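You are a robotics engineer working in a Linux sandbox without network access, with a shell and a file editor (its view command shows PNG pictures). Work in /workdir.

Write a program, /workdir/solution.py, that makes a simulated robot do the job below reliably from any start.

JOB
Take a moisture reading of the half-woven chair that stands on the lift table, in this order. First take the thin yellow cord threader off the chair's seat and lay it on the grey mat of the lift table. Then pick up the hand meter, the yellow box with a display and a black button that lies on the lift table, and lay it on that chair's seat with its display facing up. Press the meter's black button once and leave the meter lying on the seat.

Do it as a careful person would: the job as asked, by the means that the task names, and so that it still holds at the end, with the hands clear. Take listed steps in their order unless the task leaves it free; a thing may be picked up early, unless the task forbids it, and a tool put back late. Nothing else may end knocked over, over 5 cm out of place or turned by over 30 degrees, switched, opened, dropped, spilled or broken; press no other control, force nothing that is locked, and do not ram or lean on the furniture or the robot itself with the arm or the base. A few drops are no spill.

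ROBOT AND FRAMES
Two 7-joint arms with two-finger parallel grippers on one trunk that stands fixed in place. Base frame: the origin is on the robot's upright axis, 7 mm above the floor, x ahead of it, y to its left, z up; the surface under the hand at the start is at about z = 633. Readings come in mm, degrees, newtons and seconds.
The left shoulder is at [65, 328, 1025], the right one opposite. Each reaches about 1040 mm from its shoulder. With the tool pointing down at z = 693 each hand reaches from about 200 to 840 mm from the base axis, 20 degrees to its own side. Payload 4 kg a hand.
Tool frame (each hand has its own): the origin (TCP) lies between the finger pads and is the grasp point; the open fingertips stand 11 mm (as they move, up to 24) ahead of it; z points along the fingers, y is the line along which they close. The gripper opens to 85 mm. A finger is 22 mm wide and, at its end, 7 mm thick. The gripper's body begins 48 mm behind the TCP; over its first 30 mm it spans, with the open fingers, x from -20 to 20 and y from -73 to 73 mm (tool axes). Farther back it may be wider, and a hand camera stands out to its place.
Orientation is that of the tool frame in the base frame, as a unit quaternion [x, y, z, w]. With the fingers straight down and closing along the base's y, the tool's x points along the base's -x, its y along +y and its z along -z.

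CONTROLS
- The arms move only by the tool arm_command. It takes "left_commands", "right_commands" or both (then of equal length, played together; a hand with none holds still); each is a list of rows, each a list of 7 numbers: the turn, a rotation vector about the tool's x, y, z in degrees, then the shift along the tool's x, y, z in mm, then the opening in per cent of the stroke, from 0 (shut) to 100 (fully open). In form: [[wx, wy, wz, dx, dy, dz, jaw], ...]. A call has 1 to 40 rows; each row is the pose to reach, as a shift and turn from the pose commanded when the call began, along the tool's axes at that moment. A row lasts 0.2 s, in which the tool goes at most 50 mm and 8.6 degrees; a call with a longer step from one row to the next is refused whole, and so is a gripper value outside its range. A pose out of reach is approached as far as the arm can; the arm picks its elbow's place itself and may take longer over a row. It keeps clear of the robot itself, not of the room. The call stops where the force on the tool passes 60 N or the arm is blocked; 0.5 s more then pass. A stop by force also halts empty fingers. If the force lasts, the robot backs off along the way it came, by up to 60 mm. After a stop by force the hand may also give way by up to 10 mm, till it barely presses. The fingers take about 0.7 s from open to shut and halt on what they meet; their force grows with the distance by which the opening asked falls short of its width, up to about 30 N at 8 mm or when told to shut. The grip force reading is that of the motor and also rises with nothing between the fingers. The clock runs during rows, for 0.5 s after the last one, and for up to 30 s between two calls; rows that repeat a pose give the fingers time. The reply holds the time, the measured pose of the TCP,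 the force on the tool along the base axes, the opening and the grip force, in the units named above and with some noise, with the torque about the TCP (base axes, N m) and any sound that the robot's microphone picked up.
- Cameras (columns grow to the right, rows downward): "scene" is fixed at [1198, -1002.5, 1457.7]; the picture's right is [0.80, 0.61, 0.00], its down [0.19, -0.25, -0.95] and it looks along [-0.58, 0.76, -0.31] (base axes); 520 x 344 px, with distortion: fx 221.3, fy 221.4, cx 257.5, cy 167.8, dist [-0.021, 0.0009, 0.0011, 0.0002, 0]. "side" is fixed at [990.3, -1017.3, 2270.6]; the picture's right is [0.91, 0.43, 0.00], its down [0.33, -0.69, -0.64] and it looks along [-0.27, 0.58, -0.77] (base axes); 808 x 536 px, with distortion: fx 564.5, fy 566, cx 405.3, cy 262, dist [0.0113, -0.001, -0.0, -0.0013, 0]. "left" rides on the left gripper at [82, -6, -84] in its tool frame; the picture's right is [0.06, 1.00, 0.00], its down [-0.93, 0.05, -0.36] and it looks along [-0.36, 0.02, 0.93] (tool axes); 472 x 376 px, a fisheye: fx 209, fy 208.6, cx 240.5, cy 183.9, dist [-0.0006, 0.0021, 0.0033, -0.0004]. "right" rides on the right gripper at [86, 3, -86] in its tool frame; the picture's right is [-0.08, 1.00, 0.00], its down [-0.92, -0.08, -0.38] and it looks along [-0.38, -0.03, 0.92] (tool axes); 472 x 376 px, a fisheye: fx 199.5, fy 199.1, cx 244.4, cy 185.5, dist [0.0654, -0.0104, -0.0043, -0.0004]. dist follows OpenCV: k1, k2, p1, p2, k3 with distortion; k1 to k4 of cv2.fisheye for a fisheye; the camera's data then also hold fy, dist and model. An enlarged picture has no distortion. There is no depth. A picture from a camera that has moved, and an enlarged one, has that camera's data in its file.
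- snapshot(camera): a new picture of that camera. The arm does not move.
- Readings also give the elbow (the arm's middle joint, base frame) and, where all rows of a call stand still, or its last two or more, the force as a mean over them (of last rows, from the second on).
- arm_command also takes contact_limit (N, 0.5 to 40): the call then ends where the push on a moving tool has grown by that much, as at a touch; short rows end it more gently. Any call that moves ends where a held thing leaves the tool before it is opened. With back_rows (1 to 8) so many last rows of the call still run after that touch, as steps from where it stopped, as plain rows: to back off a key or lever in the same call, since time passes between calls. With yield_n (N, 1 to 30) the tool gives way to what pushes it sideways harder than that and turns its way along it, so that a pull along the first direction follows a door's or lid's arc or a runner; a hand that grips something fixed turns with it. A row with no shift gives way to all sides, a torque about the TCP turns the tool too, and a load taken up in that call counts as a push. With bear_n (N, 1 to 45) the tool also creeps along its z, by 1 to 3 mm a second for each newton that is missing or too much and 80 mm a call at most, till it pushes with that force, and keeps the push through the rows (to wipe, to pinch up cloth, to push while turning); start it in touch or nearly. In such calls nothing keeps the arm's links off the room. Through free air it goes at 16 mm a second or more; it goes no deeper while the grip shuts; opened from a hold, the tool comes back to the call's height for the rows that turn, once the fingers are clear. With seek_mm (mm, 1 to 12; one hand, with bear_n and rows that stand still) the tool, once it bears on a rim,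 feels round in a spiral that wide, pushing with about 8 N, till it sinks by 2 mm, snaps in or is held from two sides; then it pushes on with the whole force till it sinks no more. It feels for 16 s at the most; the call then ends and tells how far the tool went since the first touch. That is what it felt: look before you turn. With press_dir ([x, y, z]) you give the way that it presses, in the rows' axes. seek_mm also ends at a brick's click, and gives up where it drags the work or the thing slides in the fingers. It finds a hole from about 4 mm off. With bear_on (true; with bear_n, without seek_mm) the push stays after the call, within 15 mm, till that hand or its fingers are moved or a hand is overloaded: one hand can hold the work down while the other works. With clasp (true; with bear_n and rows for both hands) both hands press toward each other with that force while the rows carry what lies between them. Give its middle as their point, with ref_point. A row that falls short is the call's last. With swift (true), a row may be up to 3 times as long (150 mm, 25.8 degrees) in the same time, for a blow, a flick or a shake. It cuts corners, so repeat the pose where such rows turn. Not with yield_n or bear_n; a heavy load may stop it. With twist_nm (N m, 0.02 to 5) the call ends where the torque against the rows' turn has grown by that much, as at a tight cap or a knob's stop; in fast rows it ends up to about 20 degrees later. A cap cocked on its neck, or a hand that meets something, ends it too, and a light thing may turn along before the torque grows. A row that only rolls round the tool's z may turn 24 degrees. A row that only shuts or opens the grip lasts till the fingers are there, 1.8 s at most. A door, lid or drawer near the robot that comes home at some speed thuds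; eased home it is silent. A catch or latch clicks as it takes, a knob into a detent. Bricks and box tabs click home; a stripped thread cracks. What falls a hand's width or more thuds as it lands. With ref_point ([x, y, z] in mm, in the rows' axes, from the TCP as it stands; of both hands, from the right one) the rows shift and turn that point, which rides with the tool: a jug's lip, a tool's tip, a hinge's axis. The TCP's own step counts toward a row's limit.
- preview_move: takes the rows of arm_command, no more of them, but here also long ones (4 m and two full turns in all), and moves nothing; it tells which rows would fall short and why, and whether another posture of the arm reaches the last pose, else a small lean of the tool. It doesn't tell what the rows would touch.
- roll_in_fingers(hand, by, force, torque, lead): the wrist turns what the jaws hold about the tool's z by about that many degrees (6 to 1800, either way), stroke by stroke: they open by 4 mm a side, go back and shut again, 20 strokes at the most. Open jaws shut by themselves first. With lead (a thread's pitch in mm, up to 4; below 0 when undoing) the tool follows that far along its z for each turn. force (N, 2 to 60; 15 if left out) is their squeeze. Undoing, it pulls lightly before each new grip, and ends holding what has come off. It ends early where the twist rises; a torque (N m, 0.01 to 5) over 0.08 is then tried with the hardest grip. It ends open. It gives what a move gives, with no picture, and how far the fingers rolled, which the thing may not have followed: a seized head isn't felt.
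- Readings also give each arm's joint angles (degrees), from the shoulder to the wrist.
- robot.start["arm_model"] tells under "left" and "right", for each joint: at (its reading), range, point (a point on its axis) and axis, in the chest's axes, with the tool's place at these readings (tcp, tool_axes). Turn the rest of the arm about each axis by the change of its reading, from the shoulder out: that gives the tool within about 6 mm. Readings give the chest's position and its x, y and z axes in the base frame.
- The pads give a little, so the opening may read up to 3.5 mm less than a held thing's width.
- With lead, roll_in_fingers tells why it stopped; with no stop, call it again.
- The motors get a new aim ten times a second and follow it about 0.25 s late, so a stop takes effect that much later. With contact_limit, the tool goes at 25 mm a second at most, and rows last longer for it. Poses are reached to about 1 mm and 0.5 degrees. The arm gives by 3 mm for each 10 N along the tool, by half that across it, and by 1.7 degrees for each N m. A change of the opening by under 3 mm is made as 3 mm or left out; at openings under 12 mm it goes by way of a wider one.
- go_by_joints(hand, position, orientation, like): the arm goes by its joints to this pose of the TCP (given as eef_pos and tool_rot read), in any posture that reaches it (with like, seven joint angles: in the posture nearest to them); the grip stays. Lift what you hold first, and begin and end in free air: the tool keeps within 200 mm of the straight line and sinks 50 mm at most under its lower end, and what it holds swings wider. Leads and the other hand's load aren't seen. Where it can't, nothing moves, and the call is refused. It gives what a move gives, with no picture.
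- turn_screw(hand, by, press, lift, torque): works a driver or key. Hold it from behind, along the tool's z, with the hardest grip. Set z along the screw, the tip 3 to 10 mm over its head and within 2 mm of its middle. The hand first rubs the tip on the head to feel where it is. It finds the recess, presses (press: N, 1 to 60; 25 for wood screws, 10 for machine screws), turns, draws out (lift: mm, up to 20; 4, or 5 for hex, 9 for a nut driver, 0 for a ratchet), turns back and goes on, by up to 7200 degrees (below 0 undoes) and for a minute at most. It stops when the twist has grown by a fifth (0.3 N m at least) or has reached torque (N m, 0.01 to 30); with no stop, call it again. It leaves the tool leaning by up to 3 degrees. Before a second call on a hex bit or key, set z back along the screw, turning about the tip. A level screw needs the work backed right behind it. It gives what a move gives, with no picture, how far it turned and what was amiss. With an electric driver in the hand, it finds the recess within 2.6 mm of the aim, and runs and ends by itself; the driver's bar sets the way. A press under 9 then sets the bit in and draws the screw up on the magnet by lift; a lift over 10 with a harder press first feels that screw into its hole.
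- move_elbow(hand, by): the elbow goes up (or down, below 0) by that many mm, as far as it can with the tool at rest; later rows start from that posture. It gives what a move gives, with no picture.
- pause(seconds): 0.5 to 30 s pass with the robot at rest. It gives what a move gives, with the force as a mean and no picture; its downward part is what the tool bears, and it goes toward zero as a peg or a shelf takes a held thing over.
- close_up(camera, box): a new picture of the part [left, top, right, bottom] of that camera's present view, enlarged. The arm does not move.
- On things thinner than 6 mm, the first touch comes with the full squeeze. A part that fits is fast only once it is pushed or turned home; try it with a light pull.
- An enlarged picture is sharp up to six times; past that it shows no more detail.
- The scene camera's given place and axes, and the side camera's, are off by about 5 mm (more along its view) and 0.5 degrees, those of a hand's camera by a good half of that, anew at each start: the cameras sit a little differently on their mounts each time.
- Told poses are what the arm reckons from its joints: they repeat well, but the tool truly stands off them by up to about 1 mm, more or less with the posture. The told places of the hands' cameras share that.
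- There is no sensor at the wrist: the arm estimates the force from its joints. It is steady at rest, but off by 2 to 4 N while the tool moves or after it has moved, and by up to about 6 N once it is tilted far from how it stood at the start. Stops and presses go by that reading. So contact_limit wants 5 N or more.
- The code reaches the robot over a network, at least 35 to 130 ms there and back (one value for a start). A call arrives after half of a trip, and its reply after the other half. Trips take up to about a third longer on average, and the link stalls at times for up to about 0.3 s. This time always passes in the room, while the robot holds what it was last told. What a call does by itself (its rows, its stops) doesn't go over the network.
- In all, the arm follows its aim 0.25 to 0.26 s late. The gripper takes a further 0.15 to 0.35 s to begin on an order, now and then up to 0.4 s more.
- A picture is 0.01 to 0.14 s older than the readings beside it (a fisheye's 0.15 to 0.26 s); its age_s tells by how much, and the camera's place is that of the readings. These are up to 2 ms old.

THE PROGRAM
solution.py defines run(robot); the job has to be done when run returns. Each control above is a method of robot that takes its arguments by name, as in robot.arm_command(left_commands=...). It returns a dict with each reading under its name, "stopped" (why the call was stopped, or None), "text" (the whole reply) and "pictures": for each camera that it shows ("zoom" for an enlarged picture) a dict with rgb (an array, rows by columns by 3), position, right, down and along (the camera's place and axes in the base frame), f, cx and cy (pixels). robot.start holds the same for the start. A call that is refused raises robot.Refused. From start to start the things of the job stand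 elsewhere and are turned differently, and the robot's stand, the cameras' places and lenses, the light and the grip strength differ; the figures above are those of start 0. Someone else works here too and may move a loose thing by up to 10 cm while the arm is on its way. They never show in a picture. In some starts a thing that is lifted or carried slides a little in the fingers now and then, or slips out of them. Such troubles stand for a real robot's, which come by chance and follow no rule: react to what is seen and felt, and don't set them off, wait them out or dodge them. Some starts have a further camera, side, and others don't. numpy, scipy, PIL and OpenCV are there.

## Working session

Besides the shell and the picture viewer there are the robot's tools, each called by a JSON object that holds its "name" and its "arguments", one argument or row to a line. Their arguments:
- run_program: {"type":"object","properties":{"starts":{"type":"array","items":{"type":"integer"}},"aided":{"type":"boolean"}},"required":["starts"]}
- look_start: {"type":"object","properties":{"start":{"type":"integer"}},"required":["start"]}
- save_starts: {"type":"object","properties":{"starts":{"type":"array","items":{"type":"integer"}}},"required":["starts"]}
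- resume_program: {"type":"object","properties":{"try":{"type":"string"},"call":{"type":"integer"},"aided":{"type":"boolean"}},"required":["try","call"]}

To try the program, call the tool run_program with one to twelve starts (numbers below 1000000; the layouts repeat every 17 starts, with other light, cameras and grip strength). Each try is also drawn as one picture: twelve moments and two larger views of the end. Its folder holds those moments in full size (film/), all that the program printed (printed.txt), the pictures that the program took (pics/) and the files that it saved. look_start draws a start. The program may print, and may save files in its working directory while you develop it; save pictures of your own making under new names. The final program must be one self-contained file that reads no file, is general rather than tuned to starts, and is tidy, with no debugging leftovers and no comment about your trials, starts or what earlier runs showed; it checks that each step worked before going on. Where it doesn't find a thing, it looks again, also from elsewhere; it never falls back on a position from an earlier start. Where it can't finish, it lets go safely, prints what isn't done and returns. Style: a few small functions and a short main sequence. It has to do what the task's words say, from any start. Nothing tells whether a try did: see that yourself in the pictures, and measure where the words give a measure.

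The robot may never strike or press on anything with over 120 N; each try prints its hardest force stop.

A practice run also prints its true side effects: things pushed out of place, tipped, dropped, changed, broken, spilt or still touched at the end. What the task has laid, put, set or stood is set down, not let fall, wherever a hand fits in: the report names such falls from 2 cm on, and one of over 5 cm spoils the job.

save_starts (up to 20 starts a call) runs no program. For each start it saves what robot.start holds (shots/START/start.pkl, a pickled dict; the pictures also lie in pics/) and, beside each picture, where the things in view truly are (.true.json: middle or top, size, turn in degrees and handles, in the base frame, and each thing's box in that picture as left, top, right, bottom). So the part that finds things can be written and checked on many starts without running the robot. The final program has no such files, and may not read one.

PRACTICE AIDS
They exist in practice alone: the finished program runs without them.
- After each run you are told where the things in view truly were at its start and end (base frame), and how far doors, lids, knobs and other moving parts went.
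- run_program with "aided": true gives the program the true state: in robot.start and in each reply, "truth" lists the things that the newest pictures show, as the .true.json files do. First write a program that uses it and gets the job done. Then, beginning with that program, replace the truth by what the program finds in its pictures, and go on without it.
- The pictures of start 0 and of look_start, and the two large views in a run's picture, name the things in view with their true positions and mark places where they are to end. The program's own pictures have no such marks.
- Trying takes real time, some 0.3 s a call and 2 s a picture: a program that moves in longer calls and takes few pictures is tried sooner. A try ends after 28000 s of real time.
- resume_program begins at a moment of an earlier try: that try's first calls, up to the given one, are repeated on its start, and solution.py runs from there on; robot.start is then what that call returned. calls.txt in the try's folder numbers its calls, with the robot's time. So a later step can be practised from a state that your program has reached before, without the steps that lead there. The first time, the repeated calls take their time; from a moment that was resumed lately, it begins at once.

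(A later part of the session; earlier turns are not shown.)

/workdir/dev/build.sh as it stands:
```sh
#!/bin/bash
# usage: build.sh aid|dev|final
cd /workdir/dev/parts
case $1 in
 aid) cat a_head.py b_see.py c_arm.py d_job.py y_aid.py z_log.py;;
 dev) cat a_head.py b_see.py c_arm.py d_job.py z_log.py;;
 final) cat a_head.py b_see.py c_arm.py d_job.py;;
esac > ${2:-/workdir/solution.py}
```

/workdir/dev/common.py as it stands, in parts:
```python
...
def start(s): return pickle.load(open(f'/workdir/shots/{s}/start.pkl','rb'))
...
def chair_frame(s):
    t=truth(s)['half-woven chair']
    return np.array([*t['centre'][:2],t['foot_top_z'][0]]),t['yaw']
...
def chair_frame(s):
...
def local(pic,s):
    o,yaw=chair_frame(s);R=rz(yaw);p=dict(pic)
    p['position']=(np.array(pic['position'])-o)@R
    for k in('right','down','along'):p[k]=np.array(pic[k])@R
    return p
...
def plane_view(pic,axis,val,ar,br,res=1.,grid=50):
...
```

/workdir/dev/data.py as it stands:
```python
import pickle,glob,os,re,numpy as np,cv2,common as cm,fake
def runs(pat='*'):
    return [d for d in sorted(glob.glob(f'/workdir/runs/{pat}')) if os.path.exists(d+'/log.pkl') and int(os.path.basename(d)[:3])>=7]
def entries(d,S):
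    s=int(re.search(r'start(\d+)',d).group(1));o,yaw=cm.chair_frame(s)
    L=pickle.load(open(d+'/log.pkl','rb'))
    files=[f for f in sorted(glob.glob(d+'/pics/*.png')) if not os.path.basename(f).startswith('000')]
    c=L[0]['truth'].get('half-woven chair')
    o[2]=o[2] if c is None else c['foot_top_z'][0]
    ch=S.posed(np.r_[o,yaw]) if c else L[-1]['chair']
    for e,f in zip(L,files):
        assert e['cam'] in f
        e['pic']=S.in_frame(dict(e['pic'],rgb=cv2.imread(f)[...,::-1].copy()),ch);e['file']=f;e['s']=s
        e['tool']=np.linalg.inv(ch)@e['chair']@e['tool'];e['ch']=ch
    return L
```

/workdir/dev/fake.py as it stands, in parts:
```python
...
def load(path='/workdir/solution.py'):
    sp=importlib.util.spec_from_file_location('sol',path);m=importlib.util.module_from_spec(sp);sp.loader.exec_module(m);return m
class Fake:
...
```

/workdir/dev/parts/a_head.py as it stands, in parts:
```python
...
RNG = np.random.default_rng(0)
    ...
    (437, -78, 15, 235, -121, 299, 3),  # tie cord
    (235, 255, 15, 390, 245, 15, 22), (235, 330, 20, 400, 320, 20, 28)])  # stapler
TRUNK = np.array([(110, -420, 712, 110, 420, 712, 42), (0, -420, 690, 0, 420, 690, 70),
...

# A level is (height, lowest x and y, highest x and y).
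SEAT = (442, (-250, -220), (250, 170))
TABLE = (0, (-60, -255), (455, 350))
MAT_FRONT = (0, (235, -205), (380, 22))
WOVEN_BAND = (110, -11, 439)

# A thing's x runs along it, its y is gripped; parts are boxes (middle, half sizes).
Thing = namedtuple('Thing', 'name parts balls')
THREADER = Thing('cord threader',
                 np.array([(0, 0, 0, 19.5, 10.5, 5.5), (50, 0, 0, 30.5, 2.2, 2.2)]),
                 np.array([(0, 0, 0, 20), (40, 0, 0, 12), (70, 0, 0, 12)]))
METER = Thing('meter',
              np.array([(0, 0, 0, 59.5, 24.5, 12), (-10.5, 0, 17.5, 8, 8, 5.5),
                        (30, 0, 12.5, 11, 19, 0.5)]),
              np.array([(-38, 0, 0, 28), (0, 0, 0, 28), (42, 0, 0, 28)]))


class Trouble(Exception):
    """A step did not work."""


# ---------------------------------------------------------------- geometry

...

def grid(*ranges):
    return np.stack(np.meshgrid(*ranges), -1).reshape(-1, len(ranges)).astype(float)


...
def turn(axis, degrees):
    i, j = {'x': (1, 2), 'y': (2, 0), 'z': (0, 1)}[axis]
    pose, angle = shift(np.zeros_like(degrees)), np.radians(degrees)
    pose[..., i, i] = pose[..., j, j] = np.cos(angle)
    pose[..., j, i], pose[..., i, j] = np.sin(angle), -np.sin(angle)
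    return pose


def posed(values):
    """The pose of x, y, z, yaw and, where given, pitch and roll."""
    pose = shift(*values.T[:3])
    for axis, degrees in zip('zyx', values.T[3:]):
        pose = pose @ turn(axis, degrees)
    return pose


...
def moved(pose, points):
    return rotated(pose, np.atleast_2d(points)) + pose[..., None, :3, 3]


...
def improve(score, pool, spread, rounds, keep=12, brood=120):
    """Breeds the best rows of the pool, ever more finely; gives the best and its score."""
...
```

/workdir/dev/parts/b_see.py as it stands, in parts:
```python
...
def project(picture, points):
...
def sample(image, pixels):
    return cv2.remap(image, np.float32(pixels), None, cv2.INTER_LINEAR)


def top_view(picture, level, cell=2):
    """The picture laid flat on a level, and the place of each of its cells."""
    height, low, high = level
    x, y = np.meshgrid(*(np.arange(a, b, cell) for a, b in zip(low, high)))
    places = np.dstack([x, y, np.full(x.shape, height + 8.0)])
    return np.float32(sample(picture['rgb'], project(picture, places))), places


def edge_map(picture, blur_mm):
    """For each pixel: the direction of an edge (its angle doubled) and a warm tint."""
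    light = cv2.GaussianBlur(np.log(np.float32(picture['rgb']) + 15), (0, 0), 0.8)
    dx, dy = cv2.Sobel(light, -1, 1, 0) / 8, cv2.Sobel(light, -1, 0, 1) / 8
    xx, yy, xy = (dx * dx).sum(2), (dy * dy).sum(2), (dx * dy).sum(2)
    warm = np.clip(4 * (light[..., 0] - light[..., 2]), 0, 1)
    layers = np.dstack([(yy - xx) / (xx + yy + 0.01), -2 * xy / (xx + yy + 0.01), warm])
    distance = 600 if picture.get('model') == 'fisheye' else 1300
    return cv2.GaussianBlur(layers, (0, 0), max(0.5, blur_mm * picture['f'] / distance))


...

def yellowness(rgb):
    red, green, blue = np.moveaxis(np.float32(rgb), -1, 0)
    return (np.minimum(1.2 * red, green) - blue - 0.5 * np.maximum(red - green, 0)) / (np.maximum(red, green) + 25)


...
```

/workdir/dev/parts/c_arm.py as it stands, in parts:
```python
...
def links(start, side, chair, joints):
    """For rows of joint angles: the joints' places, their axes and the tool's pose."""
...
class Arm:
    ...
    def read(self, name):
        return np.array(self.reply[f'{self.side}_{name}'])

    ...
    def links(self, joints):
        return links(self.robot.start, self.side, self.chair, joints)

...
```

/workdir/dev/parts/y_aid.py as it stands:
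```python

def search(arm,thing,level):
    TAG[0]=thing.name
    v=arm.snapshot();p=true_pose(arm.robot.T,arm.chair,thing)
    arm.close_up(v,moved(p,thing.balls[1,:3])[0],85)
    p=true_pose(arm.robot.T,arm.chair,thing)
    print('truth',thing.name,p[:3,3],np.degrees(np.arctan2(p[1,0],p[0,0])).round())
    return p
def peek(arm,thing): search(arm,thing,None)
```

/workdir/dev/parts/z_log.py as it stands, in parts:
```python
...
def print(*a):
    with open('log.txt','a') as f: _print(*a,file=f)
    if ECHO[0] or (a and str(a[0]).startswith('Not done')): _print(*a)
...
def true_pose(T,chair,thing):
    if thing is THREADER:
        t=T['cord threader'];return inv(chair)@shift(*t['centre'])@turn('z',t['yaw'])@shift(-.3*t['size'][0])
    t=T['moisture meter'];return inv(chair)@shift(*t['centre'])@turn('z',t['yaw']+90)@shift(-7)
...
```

View /workdir/tmp/m.png

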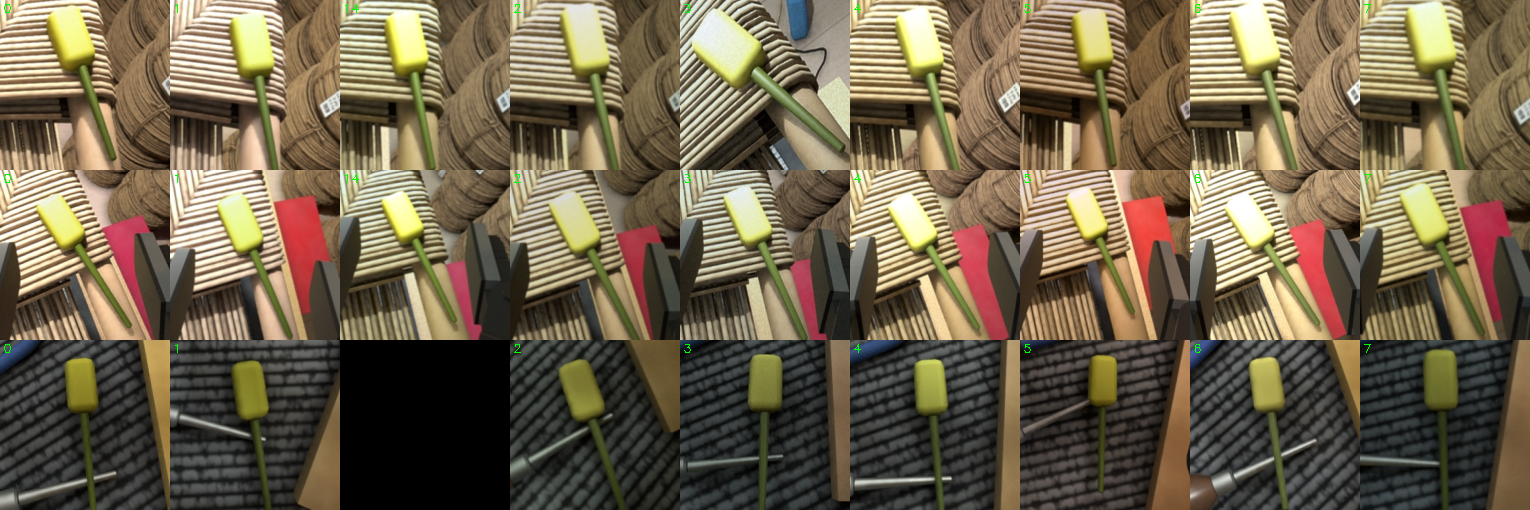

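```bash
cd /workdir/dev; cat > t6.py <<'E'
from data import *
from numpy.linalg import norm
S=fake.load();ims=[]
MAT=(0,(130,-230),(400,235))
def bare(p):
    rgb,_=S.top_view(p,MAT,1)
    light=np.log(cv2.morphologyEx(cv2.GaussianBlur(rgb,(0,0),1),cv2.MORPH_CLOSE,np.ones((9,9)))+10)
    grey=light.mean(2)
    tint=light-grey[...,None]
    tint-=np.median(tint,axis=(0,1))
    contrast=grey-cv2.medianBlur(np.uint8(45*grey),81)/45
    return (norm(tint,axis=2)<.15)&(contrast<.2)&(contrast>-.35),rgb,contrast
for d in runs():
    L=entries(d,S);p=L[1]['pic']
    b,rgb,c=bare(p)
    im=np.uint8(np.clip(rgb*1.3,0,255))[...,::-1].copy();im[~b]=im[~b]*.5+np.array([0,0,127])
    im=im[::-1].copy();cv2.putText(im,str(L[0]['s']),(5,15),0,.5,(0,255,0),1)
    ims.append(im)
ims.append(ims[0]*0)
cv2.imwrite('/workdir/tmp/m.png',cv2.resize(np.vstack([np.hstack(ims[:5]),np.hstack(ims[5:10])]),None,fx=.85,fy=.85,interpolation=cv2.INTER_AREA))
E
python3 t6.py
cat > t7.py <<'E'
import common as cm,numpy as np,cv2
ims=[]
for s in (0,5,7,9,3,14):
    st=cm.start(s)
    for cam in ('side',):
        p=cm.local(st['pictures'][cam],s)
        im=cm.plane_view(p,'z',265,(300,1400),(-700,600),4.5,200);cv2.putText(im,f'{s}',(100,40),0,.5,(0,0,255),1);ims.append(im)
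cv2.imwrite('/workdir/tmp/m2.png',np.hstack(ims))
E
python3 t7.py; python3 - <<'E'
import sys;sys.path.insert(0,'/workdir/dev')
from data import *
S=fake.load()
for d in runs('008*'):
    s=int(d.split('start')[1]);F=fake.Fake(s,S);o,y=cm.chair_frame(s)
    Q=np.array([[float(v) for v in m.split()] for m in re.findall(r'q=\[([^\]]*)\]',open(d+'/log.txt').read())])
    P=S.links(F.start,'left' if s in(3,14) else 'right',S.posed(np.r_[o,y]),Q)[0][:,3]
    print(s,'lowest elbow',P[P[:,2].argmin()].round(),'farthest',P[P[:,0].argmax()].round())
E
```

```text
1 lowest elbow [593.  14. 372.] farthest [752. -57. 453.]
14 lowest elbow [ 459. -106.  592.] farthest [ 721. -114.  751.]
2 lowest elbow [682. -53. 384.] farthest [695. -61. 414.]
3 lowest elbow [ 606. -257.  280.] farthest [ 717. -140.  701.]
4 lowest elbow [636.  75. 314.] farthest [709. -72. 678.]
5 lowest elbow [595.  38. 441.] farthest [ 686. -128.  688.]
6 lowest elbow [688.  27. 373.] farthest [710.   5. 476.]
7 lowest elbow [593.  67. 443.] farthest [676. -71. 657.]
```

View /workdir/tmp/m.png

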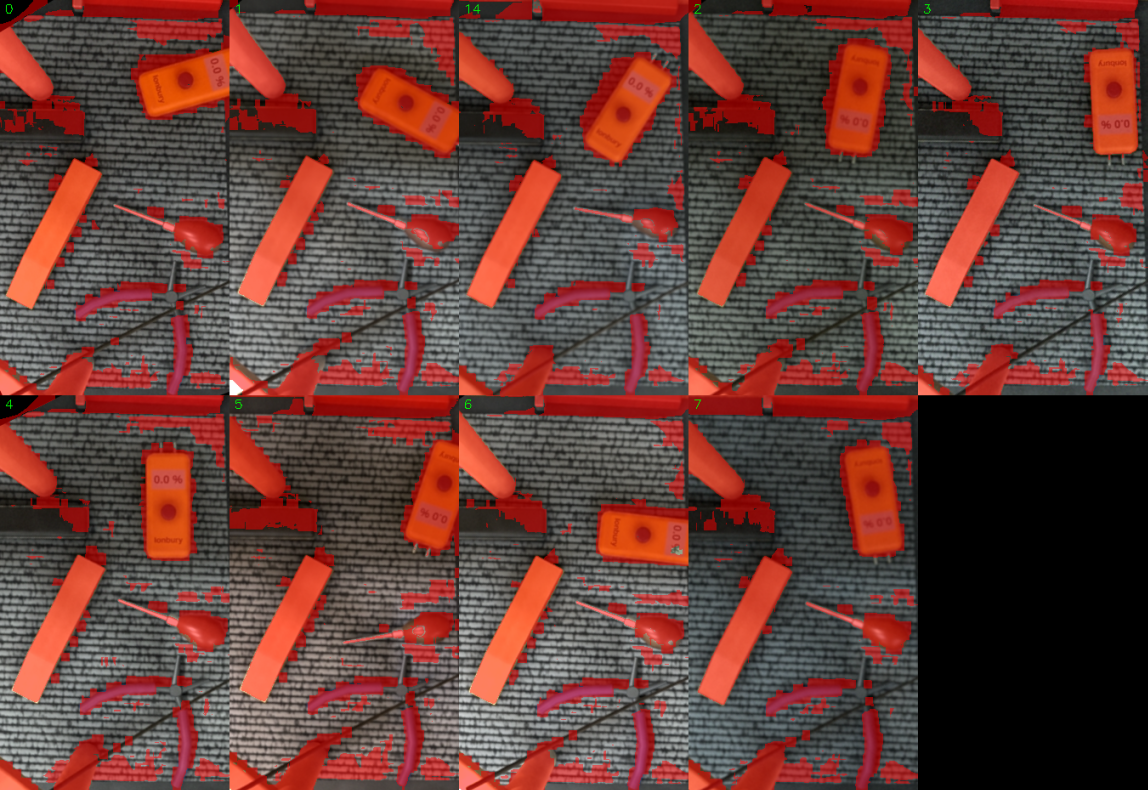

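View /workdir/tmp/m2.png

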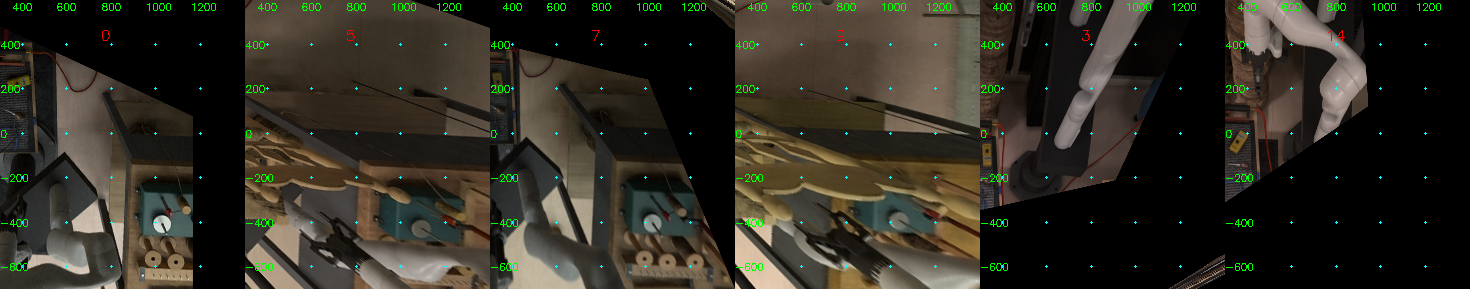

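```bash
cd /workdir/dev; cat > t8.py <<'E'
from data import *
S=fake.load()
def lime(rgb):
    r,g,b=np.moveaxis(np.log(cv2.GaussianBlur(np.float32(rgb),(0,0),1)+15),-1,0)
    v=g-b-1.4*(r-g);return v-np.median(v)
ks=(4,6,12,14,22)
rows=[[] for k in ks]
for d in runs():
    L=entries(d,S)
    for r,k in zip(rows,ks):
        if k>=len(L): r.append(np.zeros((160,160,3),'uint8'));continue
        e=L[k];p=e['pic']
        v=lime(p['rgb']);im=cv2.applyColorMap(np.uint8(np.clip(v/1.0,0,1)*255),cv2.COLORMAP_JET)
        im=cv2.resize(im,(160,160),interpolation=cv2.INTER_AREA);cv2.putText(im,f"{e['s']} {np.percentile(v,99):.2f}",(3,12),0,.4,(255,255,255),1);r.append(im)
cv2.imwrite('/workdir/tmp/m.png',np.vstack([np.hstack(r) for r in rows]))
E
python3 t8.py
```

```text
(no output)
```

View /workdir/tmp/m.png

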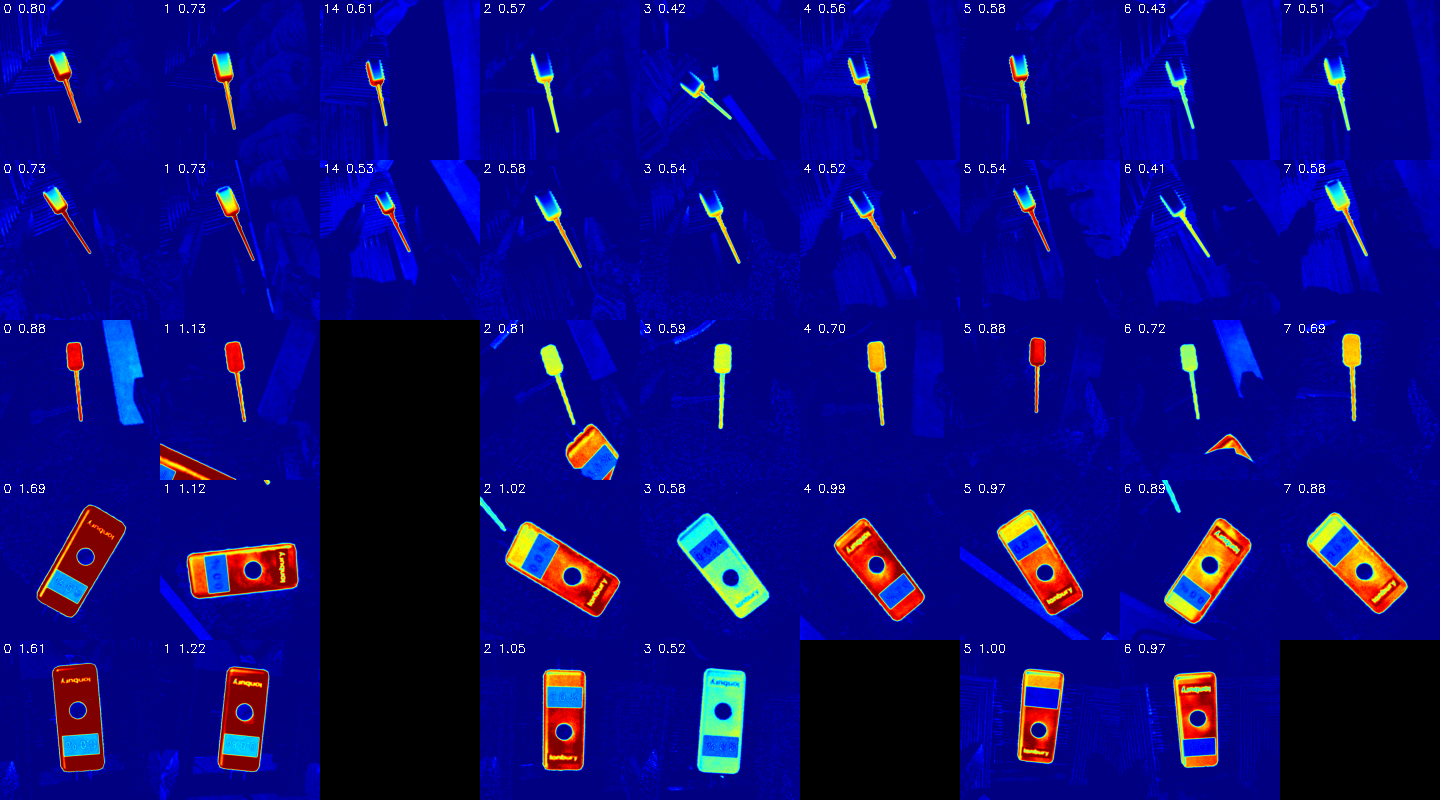

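```bash
cd /workdir/dev; cp -r parts parts_v1; python3 - <<'E'
p='parts/a_head.py';s=open(p).read()
a=s.index('# A level is');b=s.index('class Trouble')
s=s[:a]+'''# A level is (height, lowest x and y, highest x and y).
SEAT = (440, (-250, -220), (250, 170))
TABLE = (0, (-60, -255), (455, 350))
MAT = (0, (130, -230), (400, 235))
MAT_FRONT = (0, (190, -205), (380, 25))
WOVEN_BAND = (110, -11, 438.6)

# A thing's x runs along it and its y is gripped. Patches make up its look from above:
# (x, z, half length, half width, half height, what yellow counts for there).
Thing = namedtuple('Thing', 'name width height patches balls')
THREADER = Thing('cord threader', 22, 12,
                 np.array([(0, 0, 26, 17, 4, -1), (52, 0, 36, 8, 0, -1),  # surroundings
                           (0, 0, 20, 11, 4, 2), (50, 0, 30, 2.5, 0, 4)]),  # handle, shank
                 np.array([(0, 0, 0, 20), (30, 0, 0, 12), (70, 0, 0, 12)]))
METER = Thing('meter', 50, 26,
              np.array([(0, 0, 68, 33, 9, -1), (0, 0, 60, 25, 9, 2),  # surroundings, box
                        (30, 13, 11, 19, 0, -2), (-10.5, 19, 8, 8, 4, -4)]),  # display, button
              np.array([(-38, 0, 0, 28), (0, 0, 0, 28), (42, 0, 0, 28)]))
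BUTTON = (-10.5, 0, 23)


'''+s[b:]
s=s.replace('''    (235, 255, 15, 390, 245, 15, 22), (235, 330, 20, 400, 320, 20, 28)])  # stapler''','''    (235, 255, 15, 390, 245, 15, 22), (235, 330, 20, 400, 320, 20, 28),  # stapler
    (920, -150, 190, 920, -900, 190, 80)])  # workbench''')
open(p,'w').write(s)
p='parts/b_see.py';s=open(p).read()
a=s.index('def top_view');b=s.index('def edge_map')
s=s[:a]+'''def cells(level, size):
    """The places of a level's cells, laid out like the pixels of a picture."""
    height, low, high = level
    x, y = np.meshgrid(*(np.arange(a, b, size) for a, b in zip(low, high)))
    return np.dstack([x, y, np.full(x.shape, height + 6.0)])


'''+s[b:]
s=s[:s.index('def yellowness')]+'''def yellow_map(picture, place):
    """For each pixel: how surely it shows a yellow thing, as far off as the place."""
    def square(mm):
        return np.ones((1 + int(mm * picture['f'] / norm(picture['pose'][:3, 3] - place)) | 1,) * 2)

    rgb = cv2.GaussianBlur(np.float32(picture['rgb']), (0, 0), 0.7)
    lime = np.log(rgb + 15) @ np.float32([-1.4, 2.4, -1])
    lime -= np.median(lime)
    share = lime / np.maximum(0.4, cv2.dilate(lime, square(26)))
    glare = cv2.morphologyEx(rgb[..., 1], cv2.MORPH_OPEN, square(6)) > 225
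    return np.clip(4 * share - 1.2, np.float32(0.6) * glare, 1)


def patch_shares(picture, yellow, thing, pool):
    """For rows of x, y, z, yaw and size: how much of each of the thing's patches is yellow."""
    poses, patches = posed(pool[:, :4]), thing.patches * pool[:, 4, None, None]
    eye = moved(inv(poses), picture['pose'][:3, 3])
    halves = patches[..., 2:5] + patches[..., 4:5] * np.abs(eye / eye[..., 2:])
    dots = grid(np.linspace(-0.95, 0.95, 20), np.linspace(-0.9, 0.9, 10), [0])
    dots += dots[:, [1, 0, 2]] * [0.05, 0.1, 0]
    points = np.insert(patches[..., :2], 1, 0, -1)[:, :, None] + halves[:, :, None] * dots
    seen = sample(yellow, project(picture, moved(poses, points.reshape(len(pool), -1, 3))))
    return seen.reshape(points.shape[:3]).mean(2)


def fit_thing(picture, thing, pool):
    """Gives the best row of x, y, z, yaw and size, its likeness (up to 1) and its shares."""
    yellow = yellow_map(picture, pool[:, :3].mean(0))
    weights = thing.patches[:, [2, 3, 5]].prod(1)

    def score(rows):
        sizes = rows[:, 4]
        likeness = patch_shares(picture, yellow, thing, rows) @ weights / weights.clip(0).sum()
        return 2 * likeness * sizes - 10 * np.maximum(0, np.abs(sizes - 1) - 0.08) ** 2

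    best, likeness = improve(score, pool, [4, 4, 0, 5, 0.03], 12)
    return best, likeness, patch_shares(picture, yellow, thing, best[None])[0]


def spot_thing(picture, thing, level):
    """The likeliest row of x, y, z, yaw and size for the thing on a level."""
    places = cells(level, 3)
    yellow = sample(yellow_map(picture, places.mean((0, 1))), project(picture, places))
    count, blobs = cv2.connectedComponents(np.uint8(yellow > 0.6))
    sizes = np.bincount(blobs.ravel())[blobs]
    odds = np.where(blobs > 0, sizes ** -0.6, 1e-9).ravel()
    pool = np.c_[RNG.choice(places.reshape(-1, 3), 4000, p=odds / odds.sum()),
                 RNG.uniform(0, 360, 4000), np.ones(4000)]
    pool[:, :2] += RNG.normal(0, 6, (4000, 2))
    pool[:, 2] = level[0] + thing.height / 2
    return fit_thing(picture, thing, pool)[:2]


def clutter_map(picture):
    """Gives a function that tells for places on the mat how much lies on and near them."""
    rgb = cv2.GaussianBlur(sample(np.float32(picture['rgb']), project(picture, cells(MAT, 1))), (0, 0), 1)
    light = np.log(cv2.morphologyEx(rgb, cv2.MORPH_CLOSE, np.ones((9, 9))) + 10)
    grey = light.mean(2)
    tint = light - grey[..., None]
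    contrast = grey - cv2.medianBlur(np.uint8(45 * grey), 81) / 45
    taken = (norm(tint - np.median(tint, (0, 1)), axis=2) > 0.15) | (contrast > 0.23) | (contrast < -0.35)
    clutter = cv2.GaussianBlur(np.float32(taken), (0, 0), 5)
    return lambda points: sample(clutter, points[..., :2] - MAT[1])
'''
open(p,'w').write(s)
E
./build.sh aid /workdir/tmp/sol.py
cat > t9.py <<'E'
from data import *
import sys,time
S=fake.load('/workdir/tmp/sol.py')
def yawof(T):return np.degrees(np.arctan2(T[1,0],T[0,0]))
for d in runs(sys.argv[1]):
    L=entries(d,S)
    for k in range(3,len(L)-1):
        e=L[k]
        if e['cam']=='zoom' or L[k+1]['cam']!='zoom' or e['tag']=='survey':continue
        th=S.THREADER if 'thr' in e['tag'] else S.METER
        T=S.true_pose(L[k+1]['truth'],e['ch'],th);z=T[2,3]
        if 30<z<430 or z>470:continue
        t=time.time();c,q=S.spot_thing(e['pic'],th,S.SEAT if z>200 else S.TABLE)
        f,q2,sh=S.fit_thing(L[k+1]['pic'],th,c[None])
        err=lambda r:np.r_[S.moved(np.linalg.inv(T),r[:3])[0,:2],(r[3]-yawof(T)+180)%360-180]
        # wrong level and wrong thing
        w=S.spot_thing(e['pic'],th,S.TABLE if z>200 else S.SEAT)[1];w2=S.spot_thing(e['pic'],S.METER if th is S.THREADER else S.THREADER,S.SEAT if z>200 else S.TABLE)[1]
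        print(e['s'],k,e['tag'][:5],'z%d'%z,'coarse',err(c),'%.2f'%q,'fine',err(f),'%.2f size %.2f'%(q2,f[4]),(sh*100).round().astype(int),'wrong %.2f %.2f'%(w,w2))
E
time python3 t9.py '00[78]*' 2>&1 | tail -70
```

```text
0 3 cord  z449 coarse [ 62.3  -5.  165.6] 0.38 fine [ 62.5  -3.6 165.9] 0.43 size 1.11 [ 8 46 13 86] wrong 0.41 0.28
0 5 cord  z449 coarse [ 3.8  1.  -1.1] 0.74 fine [-0.9  0.2 -0.7] 0.91 size 0.99 [35 28 70 90] wrong 0.54 0.28
0 11 cord  z9 coarse [ 0.6  0.1 -0.8] 1.01 fine [ 0.8  0.5 -0.9] 1.07 size 1.02 [44 29 89 91] wrong 0.00 0.38
0 13 meter z13 coarse [-1.3 -0.5 -0.9] 0.67 fine [ 0.6  0.5 -1.9] 0.73 size 1.03 [51 77 15 15] wrong 0.00 0.94
0 15 meter z13 coarse [-2.5  0.1 -2.2] 0.70 fine [ 0.6  1.6 -3. ] 0.75 size 1.01 [44 73  8 19] wrong 0.00 0.91
0 21 meter z452 coarse [-3.8 -0.3  0.4] 0.68 fine [-3.1 -0.8 -1. ] 0.74 size 1.07 [47 74  8 33] wrong 0.37 0.62
0 23 meter z452 coarse [ 1.1  0.3 -2.3] 0.60 fine [ 2.1  0.8 -2.2] 0.67 size 1.02 [39 64  5 15] wrong 0.40 0.58
0 25 meter z452 coarse [-0.5 -0.1 -1.8] 0.59 fine [ 1.9  0.3 -2.1] 0.65 size 1.01 [40 64  5 15] wrong 0.40 0.57
1 3 cord  z448 coarse [-1.1  4.5 -1.2] 0.69 fine [ 2.6  5.5 -1.8] 0.94 size 1.04 [38 35 71 96] wrong 0.43 0.30
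1 5 cord  z448 coarse [ 0.   0.8 -0.5] 0.78 fine [ 4.1  0.8 -0.9] 0.99 size 1.02 [41 28 81 88] wrong 0.54 0.25
1 11 cord  z8 coarse [ 3.1 -0.  -0.1] 1.08 fine [ 3.5  0.3 -0. ] 1.13 size 1.06 [44 28 91 89] wrong 0.00 0.44
1 13 meter z13 coarse [-1.5  4.7 -0.4] 0.69 fine [-2.3  2.9 -3.3] 0.75 size 1.02 [48 76 17 14] wrong 0.00 0.97
1 15 meter z13 coarse [ 4.   3.  -2.9] 0.68 fine [ 4.3  3.9 -2.9] 0.71 size 1.02 [47 73 10 20] wrong 0.00 1.01
1 21 meter z452 coarse [-0.1  1.5 -2.9] 0.67 fine [ 4.7  4.1 -2.9] 0.74 size 1.00 [50 77 10 18] wrong 0.39 0.63
1 23 meter z452 coarse [ 6.2  1.3 -0.2] 0.58 fine [ 6.9  2.5 -2.8] 0.64 size 1.02 [38 62  3 21] wrong 0.43 0.55
1 25 meter z452 coarse [ 0.6  2.4 -0.6] 0.59 fine [ 1.   3.6 -2.9] 0.64 size 0.99 [37 63  2 32] wrong 0.35 0.54
14 3 cord  z449 coarse [ 1.1 -3.7 -1.7] 0.71 fine [ 1.7 -3.1 -1.9] 0.83 size 0.97 [35 35 66 94] wrong 0.44 0.16
14 5 cord  z449 coarse [-4.3 -0.2 -1.6] 0.83 fine [-2.2 -0.2 -1.1] 0.82 size 0.95 [35 31 66 92] wrong 0.50 0.25
2 3 cord  z448 coarse [ 1.5  1.7 -1. ] 0.75 fine [ 2.2  2.6 -1.6] 0.95 size 1.10 [32 35 62 97] wrong 0.36 0.24
2 5 cord  z448 coarse [ 1.9 -0.4 -1.3] 0.86 fine [ 4.9 -0.1 -1.6] 0.86 size 1.08 [21 26 44 90] wrong 0.55 0.18
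2 11 cord  z9 coarse [ 2.4 -0.6 -0.8] 1.11 fine [ 3.  -0.3 -0.7] 1.16 size 1.13 [46 30 90 93] wrong 0.00 0.35
2 13 meter z13 coarse [-1.1  2.5 -1.5] 0.69 fine [-2.7  3.2 -2.9] 0.75 size 1.03 [48 75  7 22] wrong 0.00 1.03
2 15 meter z13 coarse [-3.3  0.5 -0.8] 0.70 fine [-5.2 -1.7 -2.7] 0.74 size 1.04 [46 74 12 24] wrong 0.00 1.08
2 21 meter z452 coarse [-2.3 -0.5  2.4] 0.68 fine [-4.5 -1.5 -2.5] 0.73 size 1.03 [48 75 13 24] wrong 0.40 0.61
2 23 meter z452 coarse [-2.1  0.1 -1.8] 0.61 fine [-3.  -1.1 -2.3] 0.65 size 1.00 [44 68 12 14] wrong 0.39 0.68
2 25 meter z452 coarse [-2.   0.3  1.7] 0.61 fine [-2.6 -0.2  5.8] 0.66 size 1.05 [35 62 21 20] wrong 0.38 0.68
3 3 cord  z448 coarse [-2.   2.  -0.2] 0.78 fine [-2.1  3.  -1.4] 0.92 size 1.10 [31 29 62 87] wrong 0.46 0.27
3 5 cord  z448 coarse [-3.6  1.8 -1.2] 0.92 fine [-1.7  2.4 -1.4] 0.97 size 1.09 [33 30 64 94] wrong 0.55 0.20
3 11 cord  z8 coarse [-2.8 -0.4 -0.6] 1.09 fine [-1.5 -0.4 -0.3] 1.16 size 1.12 [44 29 89 92] wrong 0.01 0.24
3 13 meter z13 coarse [ 2.5 -1.9 -1.7] 0.67 fine [ 0.4 -1.4 -2.4] 0.73 size 1.01 [49 77 25 14] wrong 0.00 0.75
3 15 meter z13 coarse [-2.3  0.3  0.2] 0.70 fine [-2.4 -0.3 -2.3] 0.72 size 1.09 [41 72 43 25] wrong 0.00 0.61
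3 21 meter z452 coarse [-2.2  0.4 -1.9] 0.68 fine [-3.5  0.5 -2.1] 0.72 size 1.02 [50 79 33 30] wrong 0.38 0.50
3 23 meter z452 coarse [ 0.2 -2.6 -2.6] 0.51 fine [-0.4 -2.7 -2.1] 0.55 size 1.01 [33 53  0 19] wrong 0.36 0.48
3 25 meter z452 coarse [ 0.  -3.1 -3.3] 0.50 fine [-0.5 -2.  -2.5] 0.55 size 1.04 [31 52  0 20] wrong 0.33 0.49
4 3 cord  z448 coarse [-1.  -1.5  0.1] 0.72 fine [ 1.2 -0.2 -0.6] 0.89 size 1.06 [33 35 63 94] wrong 0.38 0.25
4 5 cord  z448 coarse [-0.4 -0.3  0.1] 0.84 fine [-0.4  0.  -0.4] 0.91 size 1.05 [32 30 62 92] wrong 0.56 0.25
4 11 cord  z8 coarse [ 0.6 -0.9 -0.3] 1.07 fine [ 1.4 -0.6 -0.3] 1.11 size 1.04 [44 28 90 93] wrong 0.00 0.21
4 13 meter z13 coarse [ 0.5 -2.6 -1.8] 0.68 fine [ 1.3 -2.7 -2.3] 0.76 size 1.02 [50 78 18 13] wrong 0.00 0.90
4 15 meter z13 coarse [-0.1 -2.4 -1.8] 0.67 fine [ 0.2 -1.8 -2.3] 0.71 size 1.03 [48 75 14 25] wrong 0.00 1.00
5 3 cord  z448 coarse [20.3 -1.1 -2.3] 0.37 fine [ 0.4 -1.3 -1. ] 0.74 size 0.97 [25 32 48 92] wrong 0.51 0.14
5 5 cord  z448 coarse [-2.7  1.  -0.7] 0.54 fine [-2.3  1.7 -0.5] 0.84 size 0.94 [34 29 66 90] wrong 0.58 0.24
5 11 cord  z12 coarse [-2.8 -2.3 -0.1] 1.00 fine [-2.7 -1.7 -0.4] 1.03 size 0.99 [43 26 88 89] wrong 0.00 0.24
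5 13 meter z13 coarse [ 4.   0.1 -2.4] 0.64 fine [ 1.3 -0.5 -2.7] 0.74 size 0.99 [48 76 15 12] wrong 0.00 0.84
5 15 meter z13 coarse [-0.8  3.1 -0.1] 0.64 fine [-0.8  3.2 -1.7] 0.70 size 1.00 [47 73  5 32] wrong 0.00 0.60
5 21 meter z452 coarse [ 1.5  2.1 -0.7] 0.64 fine [-0.7  1.1 -2.7] 0.68 size 0.98 [47 73 11 24] wrong 0.35 0.63
5 23 meter z452 coarse [ 0.6  3.4 -1.4] 0.50 fine [ 0.9  2.1 -2.6] 0.58 size 1.05 [29 55 26 25] wrong 0.41 0.57
5 25 meter z452 coarse [ 1.7  3.  -1. ] 0.49 fine [ 1.   0.6 -2.9] 0.54 size 1.01 [34 56 18 19] wrong 0.38 0.56
6 3 cord  z449 coarse [-3.3 -1.4 -1.1] 0.66 fine [-1.4 -0.9 -1.3] 0.91 size 1.06 [33 36 63 96] wrong 0.46 0.33
6 5 cord  z449 coarse [-3.8  0.2 -0.6] 0.78 fine [-0.2  0.3 -1. ] 0.89 size 1.06 [31 28 61 88] wrong 0.42 0.25
6 11 cord  z11 coarse [-1.6 -1.3 -0.7] 1.08 fine [-1.1 -1.1 -0.5] 1.12 size 1.06 [44 31 89 95] wrong 0.00 0.27
6 13 meter z13 coarse [ 0.4 -2.3 -1.1] 0.67 fine [ 2.1 -1.7 -1.7] 0.74 size 1.01 [50 77 17 14] wrong 0.00 0.63
6 15 meter z13 coarse [-0.6 -2.8  0.2] 0.67 fine [-0.3 -1.8 -0.1] 0.70 size 1.00 [49 74  5 19] wrong 0.00 0.98
6 21 meter z452 coarse [-1.5 -2.5 -0.1] 0.68 fine [-0.6 -2.  -0.3] 0.69 size 1.00 [49 74  6 17] wrong 0.35 0.62
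6 23 meter z452 coarse [-1.4 -3.2 -1.2] 0.57 fine [-1.1 -2.1 -2.5] 0.63 size 1.04 [35 60  8 24] wrong 0.41 0.63
6 25 meter z452 coarse [-1.8 -4.8 -2.4] 0.58 fine [-2.  -3.  -2.5] 0.63 size 1.03 [36 60  6 24] wrong 0.35 0.56
7 3 cord  z448 coarse [-3.1 -0.9 -0.9] 0.75 fine [-2.4  0.9 -1.9] 0.96 size 1.11 [35 36 66 96] wrong 0.45 0.22
7 5 cord  z448 coarse [-1.5  0.5 -0.7] 0.90 fine [-2.9  1.  -1.1] 1.07 size 1.08 [41 30 82 91] wrong 0.56 0.28
7 11 cord  z7 coarse [-4.5 -2.  -0.3] 1.13 fine [-3.7 -1.7 -0.4] 1.17 size 1.10 [46 31 93 93] wrong 0.00 0.22
7 13 meter z13 coarse [ 4.2 -0.6 -0.1] 0.68 fine [ 2.  -2.1 -2.2] 0.73 size 1.01 [48 76 19 13] wrong 0.00 0.98
7 15 meter z13 coarse [ 1.   2.8 -1.8] 0.67 fine [ 2.9  2.6 -2.2] 0.70 size 1.01 [47 74 15 23] wrong 0.00 1.01
7 17 meter z13 coarse [ 2.1  2.  -1.8] 0.61 fine [ 0.7  2.1 -0.3] 0.67 size 0.95 [53 77  1 16] wrong 0.00 0.99
real	1m2.684s
user	0m54.849s
sys	0m9.431s
```

```bash
cd /workdir/dev; python3 - <<'E'
p='parts/a_head.py';s=open(p).read()
a=s.index("# A thing's x");b=s.index('BUTTON =')
s=s[:a]+'''# A thing's x runs along it and its y is gripped. Patches make up its look from above:
# (x, z, half length, half width, half height, 1 for yellow or -1 for a spot in the yellow).
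Thing = namedtuple('Thing', 'name width height areas patches balls')
THREADER = Thing('cord threader', 22, 12, (200, 2800),
                 np.array([(0, 0, 20, 11, 3, 1), (50, 0, 30, 2.5, 0, 1)]),  # handle, shank
                 np.array([(0, 0, 0, 20), (30, 0, 0, 12), (70, 0, 0, 12)]))
METER = Thing('meter', 50, 26, (1200, 14000),
              np.array([(0, 0, 60, 25, 8, 1), (30, 13, 11, 19, 0, -1),  # box, display
                        (-10.5, 18, 8, 8, 4, -1)]),  # button
              np.array([(-38, 0, 0, 28), (0, 0, 0, 28), (42, 0, 0, 28)]))
'''+s[b:]
open(p,'w').write(s)
p='parts/b_see.py';s=open(p).read()
a=s.index('def yellow_map');b=s.index('def clutter_map')
s=s[:a]+'''def yellow_map(picture, place):
    """For each pixel: how surely it shows a yellow thing; what is washed out counts half."""
    def square(mm):
        pixels = int(mm * picture['f'] / norm(picture['pose'][:3, 3] - place))
        return np.ones((pixels | 1, pixels | 1))

    rgb = cv2.GaussianBlur(np.float32(picture['rgb']), (0, 0), 0.7)
    lime = np.log(rgb + 15) @ np.float32([-1.4, 2.4, -1])
    lime -= np.median(lime)
    share = lime / np.maximum(0.4, cv2.dilate(lime, square(26)))
    glare = cv2.morphologyEx(rgb[..., 1], cv2.MORPH_OPEN, square(8)) > 215
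    return np.clip(4 * share - 1.2, np.float32(0.5) * glare, 1)


def contrasts(picture, yellow, thing, pool):
    """For rows of x, y, z, yaw and size: how each patch stands out from what is round it."""
    poses, patches = posed(pool[:, :4]), thing.patches * pool[:, 4, None, None]
    eye = moved(inv(poses), picture['pose'][:3, 3])
    middles = np.insert(patches[..., :2], 1, 0, -1)[:, :, None]
    halves = (patches[..., 2:5] + patches[..., 4:5] * np.abs(eye / eye[..., 2:]))[:, :, None]
    rim = turn('z', 137.5 * np.arange(144))[:, :3, 0]
    rim, step = rim / np.abs(rim).max(1, keepdims=True), np.linspace(0, 1, 144)[:, None]

    def share(dots):
        points = moved(poses, (middles + dots).reshape(len(pool), -1, 3))
        return sample(yellow, project(picture, points)).reshape(dots.shape[:3]).mean(2)

    return (share(rim * halves * step ** 0.3) - share(rim * (halves + 7 * step))) * thing.patches[:, 5]


def fit_thing(picture, thing, pool):
    """Improves rows of x, y, z, yaw and size; gives the best and its patches' contrasts."""
    yellow = yellow_map(picture, pool[:, :3].mean(0))

    def score(rows):
        odd_size = np.maximum(0, np.abs(rows[:, 4] - 1) - 0.1)
        return contrasts(picture, yellow, thing, rows).mean(1) - 2 * odd_size

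    best, _ = improve(score, pool, [4, 4, 0, 5, 0.03], 12)
    return best, contrasts(picture, yellow, thing, best[None])[0]


def guesses(picture, thing, level):
    """Rows of x, y, z, yaw and size that lay the thing over the yellow blobs of a level."""
    places = cells(level, 2)
    yellow = sample(yellow_map(picture, places.mean((0, 1))), project(picture, places))
    _, blobs = cv2.connectedComponents(np.uint8(yellow > 0.6))
    pool = np.empty((0, 5))
    for label, area in enumerate(4 * np.bincount(blobs.ravel())):
        if thing.areas[0] < area < thing.areas[1]:
            here, there = RNG.choice(places[blobs == label], (2, 600))
            here[:, 2] = level[0] + thing.height / 2
            pool = np.vstack([pool, np.c_[here, heading(there - here), np.ones(600)]])
    return pool


'''+s[b:]
open(p,'w').write(s)
p='parts/a_head.py';s=open(p).read()
s=s.replace('''def grid(*ranges):''','''def heading(vectors):
    return np.degrees(np.arctan2(vectors[..., 1], vectors[..., 0]))


def grid(*ranges):''')
open(p,'w').write(s)
E
./build.sh aid /workdir/tmp/sol.py
cat > t9.py <<'E'
from data import *
import sys,time
S=fake.load('/workdir/tmp/sol.py')
def yawof(T):return np.degrees(np.arctan2(T[1,0],T[0,0]))
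def spot(p,th,l):
    g=S.guesses(p,th,l)
    return S.fit_thing(p,th,g) if len(g) else (None,np.zeros(1))
R=[]
for d in runs(sys.argv[1]):
    L=entries(d,S)
    for k in range(3,len(L)-1):
        e=L[k]
        if e['cam']=='zoom' or L[k+1]['cam']!='zoom' or e['tag']=='survey':continue
        th=S.THREADER if 'thr' in e['tag'] else S.METER
        T=S.true_pose(L[k+1]['truth'],e['ch'],th);z=T[2,3]
        if 30<z<430 or z>470:continue
        c,q=spot(e['pic'],th,S.SEAT if z>200 else S.TABLE)
        if c is None: print(e['s'],k,'NONE');continue
        f,q2=S.fit_thing(L[k+1]['pic'],th,c[None])
        err=lambda r:np.r_[S.moved(np.linalg.inv(T),r[:3])[0,:2],(r[3]-yawof(T)+180)%360-180].round().astype(int)
        w=spot(e['pic'],th,S.TABLE if z>200 else S.SEAT)[1];w2=spot(e['pic'],S.METER if th is S.THREADER else S.THREADER,S.SEAT if z>200 else S.TABLE)[1]
        P=lambda a:(a*100).round().astype(int)
        R.append((k,f"{k} s{e['s']} {e['tag'][:1]} {err(c)} {P(q)} | {err(f)} {P(q2)} {f[4]:.2f} | {P(w)} {P(w2)}"))
for k,l in sorted(R):print(re.sub(' +',' ',l))
E
time python3 t9.py '00[78]*' 2>&1 | tail -70
```

```text
3 s0 c [-8 4 -1] [41 43] | [-4 4 -1] [67 65] 1.00 | [42 -2] [0]
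3 s1 c [9 3 0] [35 53] | [ 8 5 -2] [53 71] 0.98 | [33 26] [0]
3 s14 c [-1 -4 -1] [62 50] | [ 1 -4 -1] [59 65] 0.96 | [30 45] [0]
3 s2 c [-1 1 0] [45 53] | [ 2 3 -1] [53 67] 1.08 | [53 -1] [0]
3 s3 c [3 2 0] [37 63] | [-1 3 -1] [53 61] 1.08 | [37 0] [0]
3 s4 c [-1 -2 0] [46 60] | [1 0 0] [55 65] 1.03 | [33 33] [0]
3 s5 c [ 5 -3 0] [23 56] | [ 3 -1 -1] [57 66] 0.92 | [27 0] [0]
3 s6 c [ 7 -3 0] [31 55] | [-1 0 -2] [54 64] 1.02 | [0] [0]
3 s7 c [ 4 -2 0] [38 61] | [ 0 0 -1] [57 67] 1.08 | [40 22] [0]
5 s0 c [-1 1 -1] [46 58] | [3 0 0] [61 61] 0.95 | [23 50] [0]
5 s1 c [12 1 -1] [36 56] | [5 1 0] [71 54] 0.98 | [0] [0]
5 s14 c [-4 -1 -1] [62 57] | [-2 0 -1] [58 62] 0.92 | [38 24] [0]
5 s2 c [10 -1 0] [34 67] | [ 8 -1 -1] [47 69] 1.02 | [30 43] [0]
5 s3 c [ 0 1 -1] [48 61] | [-1 2 -1] [55 63] 1.08 | [32 40] [0]
5 s4 c [-1 0 0] [45 64] | [0 0 0] [52 64] 1.03 | [31 42] [0]
5 s5 c [-4 1 0] [41 61] | [-3 1 0] [58 61] 0.91 | [29 48] [0]
5 s6 c [-5 0 -1] [42 59] | [-3 0 -1] [49 64] 1.03 | [17 41] [0]
5 s7 c [-3 1 0] [52 57] | [-2 1 -1] [68 59] 1.07 | [13 29] [0]
11 s0 c [ 0 0 -1] [80 62] | [1 0 0] [82 63] 0.99 | [0] [19 19 32]
11 s1 c [4 0 0] [81 60] | [4 0 0] [85 60] 1.03 | [0] [39 53 33]
11 s2 c [ 2 -1 0] [83 60] | [ 3 -1 0] [83 61] 1.10 | [0] [19 19 41]
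11 s3 c [-2 -1 0] [80 59] | [-1 -1 0] [81 65] 1.09 | [0] [11 19 26]
11 s4 c [ 1 -1 0] [81 63] | [ 2 -1 0] [82 63] 1.02 | [0] [11 18 26]
11 s5 c [-3 -2 0] [79 62] | [-2 -2 0] [81 61] 0.96 | [0] [0]
11 s6 c [-1 -1 0] [80 64] | [ 0 -1 0] [80 66] 1.04 | [0] [ 9 20 28]
11 s7 c [-3 -2 0] [80 62] | [-3 -2 0] [83 63] 1.09 | [0] [10 20 27]
13 s0 m [-1 -1 0] [70 72 59] | [-1 -1 0] [71 69 81] 0.99 | [0] [76 60]
13 s1 m [-2 4 0] [71 71 73] | [-3 5 0] [76 76 79] 0.99 | [0] [76 59]
13 s2 m [-2 1 0] [68 72 70] | [-3 2 0] [75 75 80] 0.99 | [0] [78 60]
13 s3 m [ 1 -1 0] [68 69 65] | [0 0 0] [75 66 80] 0.98 | [0] [48 66]
13 s4 m [ 0 -2 0] [68 75 69] | [ 1 -1 0] [74 78 80] 0.98 | [0] [67 61]
13 s5 m [2 1 0] [71 55 71] | [1 0 1] [73 75 80] 0.95 | [0] [75 57]
13 s6 m [ 2 -2 1] [70 67 77] | [ 2 -1 0] [71 74 84] 0.97 | [0] [75 60]
13 s7 m [ 3 -1 1] [68 68 70] | [1 0 0] [77 74 81] 0.98 | [0] [73 59]
15 s0 m [ 55 1 -176] [18 71 27] | [ 55 -1 -179] [18 68 29] 0.93 | [0] [74 55]
15 s1 m [4 2 0] [68 70 80] | [4 2 0] [69 72 82] 0.98 | [0] [78 58]
15 s2 m [-3 0 0] [73 71 75] | [-4 0 0] [78 72 79] 1.00 | [0] [78 61]
15 s3 m [-3 -1 0] [68 69 70] | [-2 0 1] [83 47 83] 0.99 | [0] [-5 76]
15 s4 m [ 2 -1 0] [66 74 77] | [2 0 1] [69 75 81] 0.98 | [0] [80 56]
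15 s5 m [1 2 0] [73 67 76] | [0 2 0] [80 74 78] 0.95 | [0] [17 63]
15 s6 m [ 1 -2 0] [67 64 79] | [ 1 -2 1] [67 68 82] 0.96 | [0] [75 62]
15 s7 m [2 1 0] [77 69 73] | [1 1 0] [81 74 78] 0.97 | [0] [75 60]
17 s7 m [2 2 3] [67 74 69] | [2 2 2] [74 73 78] 0.96 | [0] [74 61]
21 s0 m [ 0 -1 1] [62 70 78] | [0 0 0] [67 72 81] 0.99 | [0] [0]
21 s1 m [4 2 0] [69 66 80] | [4 3 0] [70 72 81] 0.98 | [11 18 37] [0]
21 s2 m [-3 0 -1] [74 69 76] | [-3 0 0] [80 71 77] 0.99 | [17 11 43] [0]
21 s3 m [-2 -2 1] [71 70 76] | [-1 -1 1] [81 40 80] 0.99 | [0] [0]
21 s5 m [1 2 0] [75 70 77] | [0 2 1] [78 71 80] 0.94 | [15 17 27] [0]
21 s6 m [ 0 -2 0] [68 61 81] | [ 0 -2 0] [66 68 82] 0.95 | [ 1 18 37] [0]
23 s0 m [ 0 -1 1] [60 32 72] | [1 0 2] [61 36 82] 0.98 | [0] [26 14]
23 s1 m [3 0 0] [60 35 77] | [5 1 0] [64 36 83] 0.97 | [0] [10 43]
23 s2 m [-2 1 -1] [61 72 78] | [-3 0 1] [67 73 81] 0.97 | [41 0 25] [0]
23 s3 m [-2 -1 1] [53 9 74] | [-1 -1 0] [56 6 81] 0.97 | [0] [0]
23 s5 m [1 2 0] [52 67 80] | [1 2 0] [54 72 82] 0.94 | [0] [0]
23 s6 m [-10 -11 -91] [18 20 84] | [ -6 -10 -75] [25 22 83] 0.91 | [0] [0]
25 s0 m [-1 -1 1] [61 32 71] | [ 0 -1 2] [61 33 82] 0.98 | [0] [0]
25 s1 m [3 2 0] [62 32 77] | [4 1 1] [64 37 82] 0.97 | [0] [17 38]
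25 s2 m [-2 1 0] [62 70 79] | [-3 1 1] [66 73 81] 0.97 | [ 4 16 45] [0]
25 s3 m [-3 -2 1] [55 10 75] | [-2 -1 1] [54 8 82] 0.96 | [0] [0]
25 s5 m [ 2 2 -1] [50 69 80] | [1 1 0] [55 72 80] 0.95 | [0] [0]
25 s6 m [-1 -4 0] [61 33 79] | [ 0 -3 0] [63 35 83] 0.96 | [0] [0]
real	0m16.734s
user	0m16.456s
sys	0m0.677s
```

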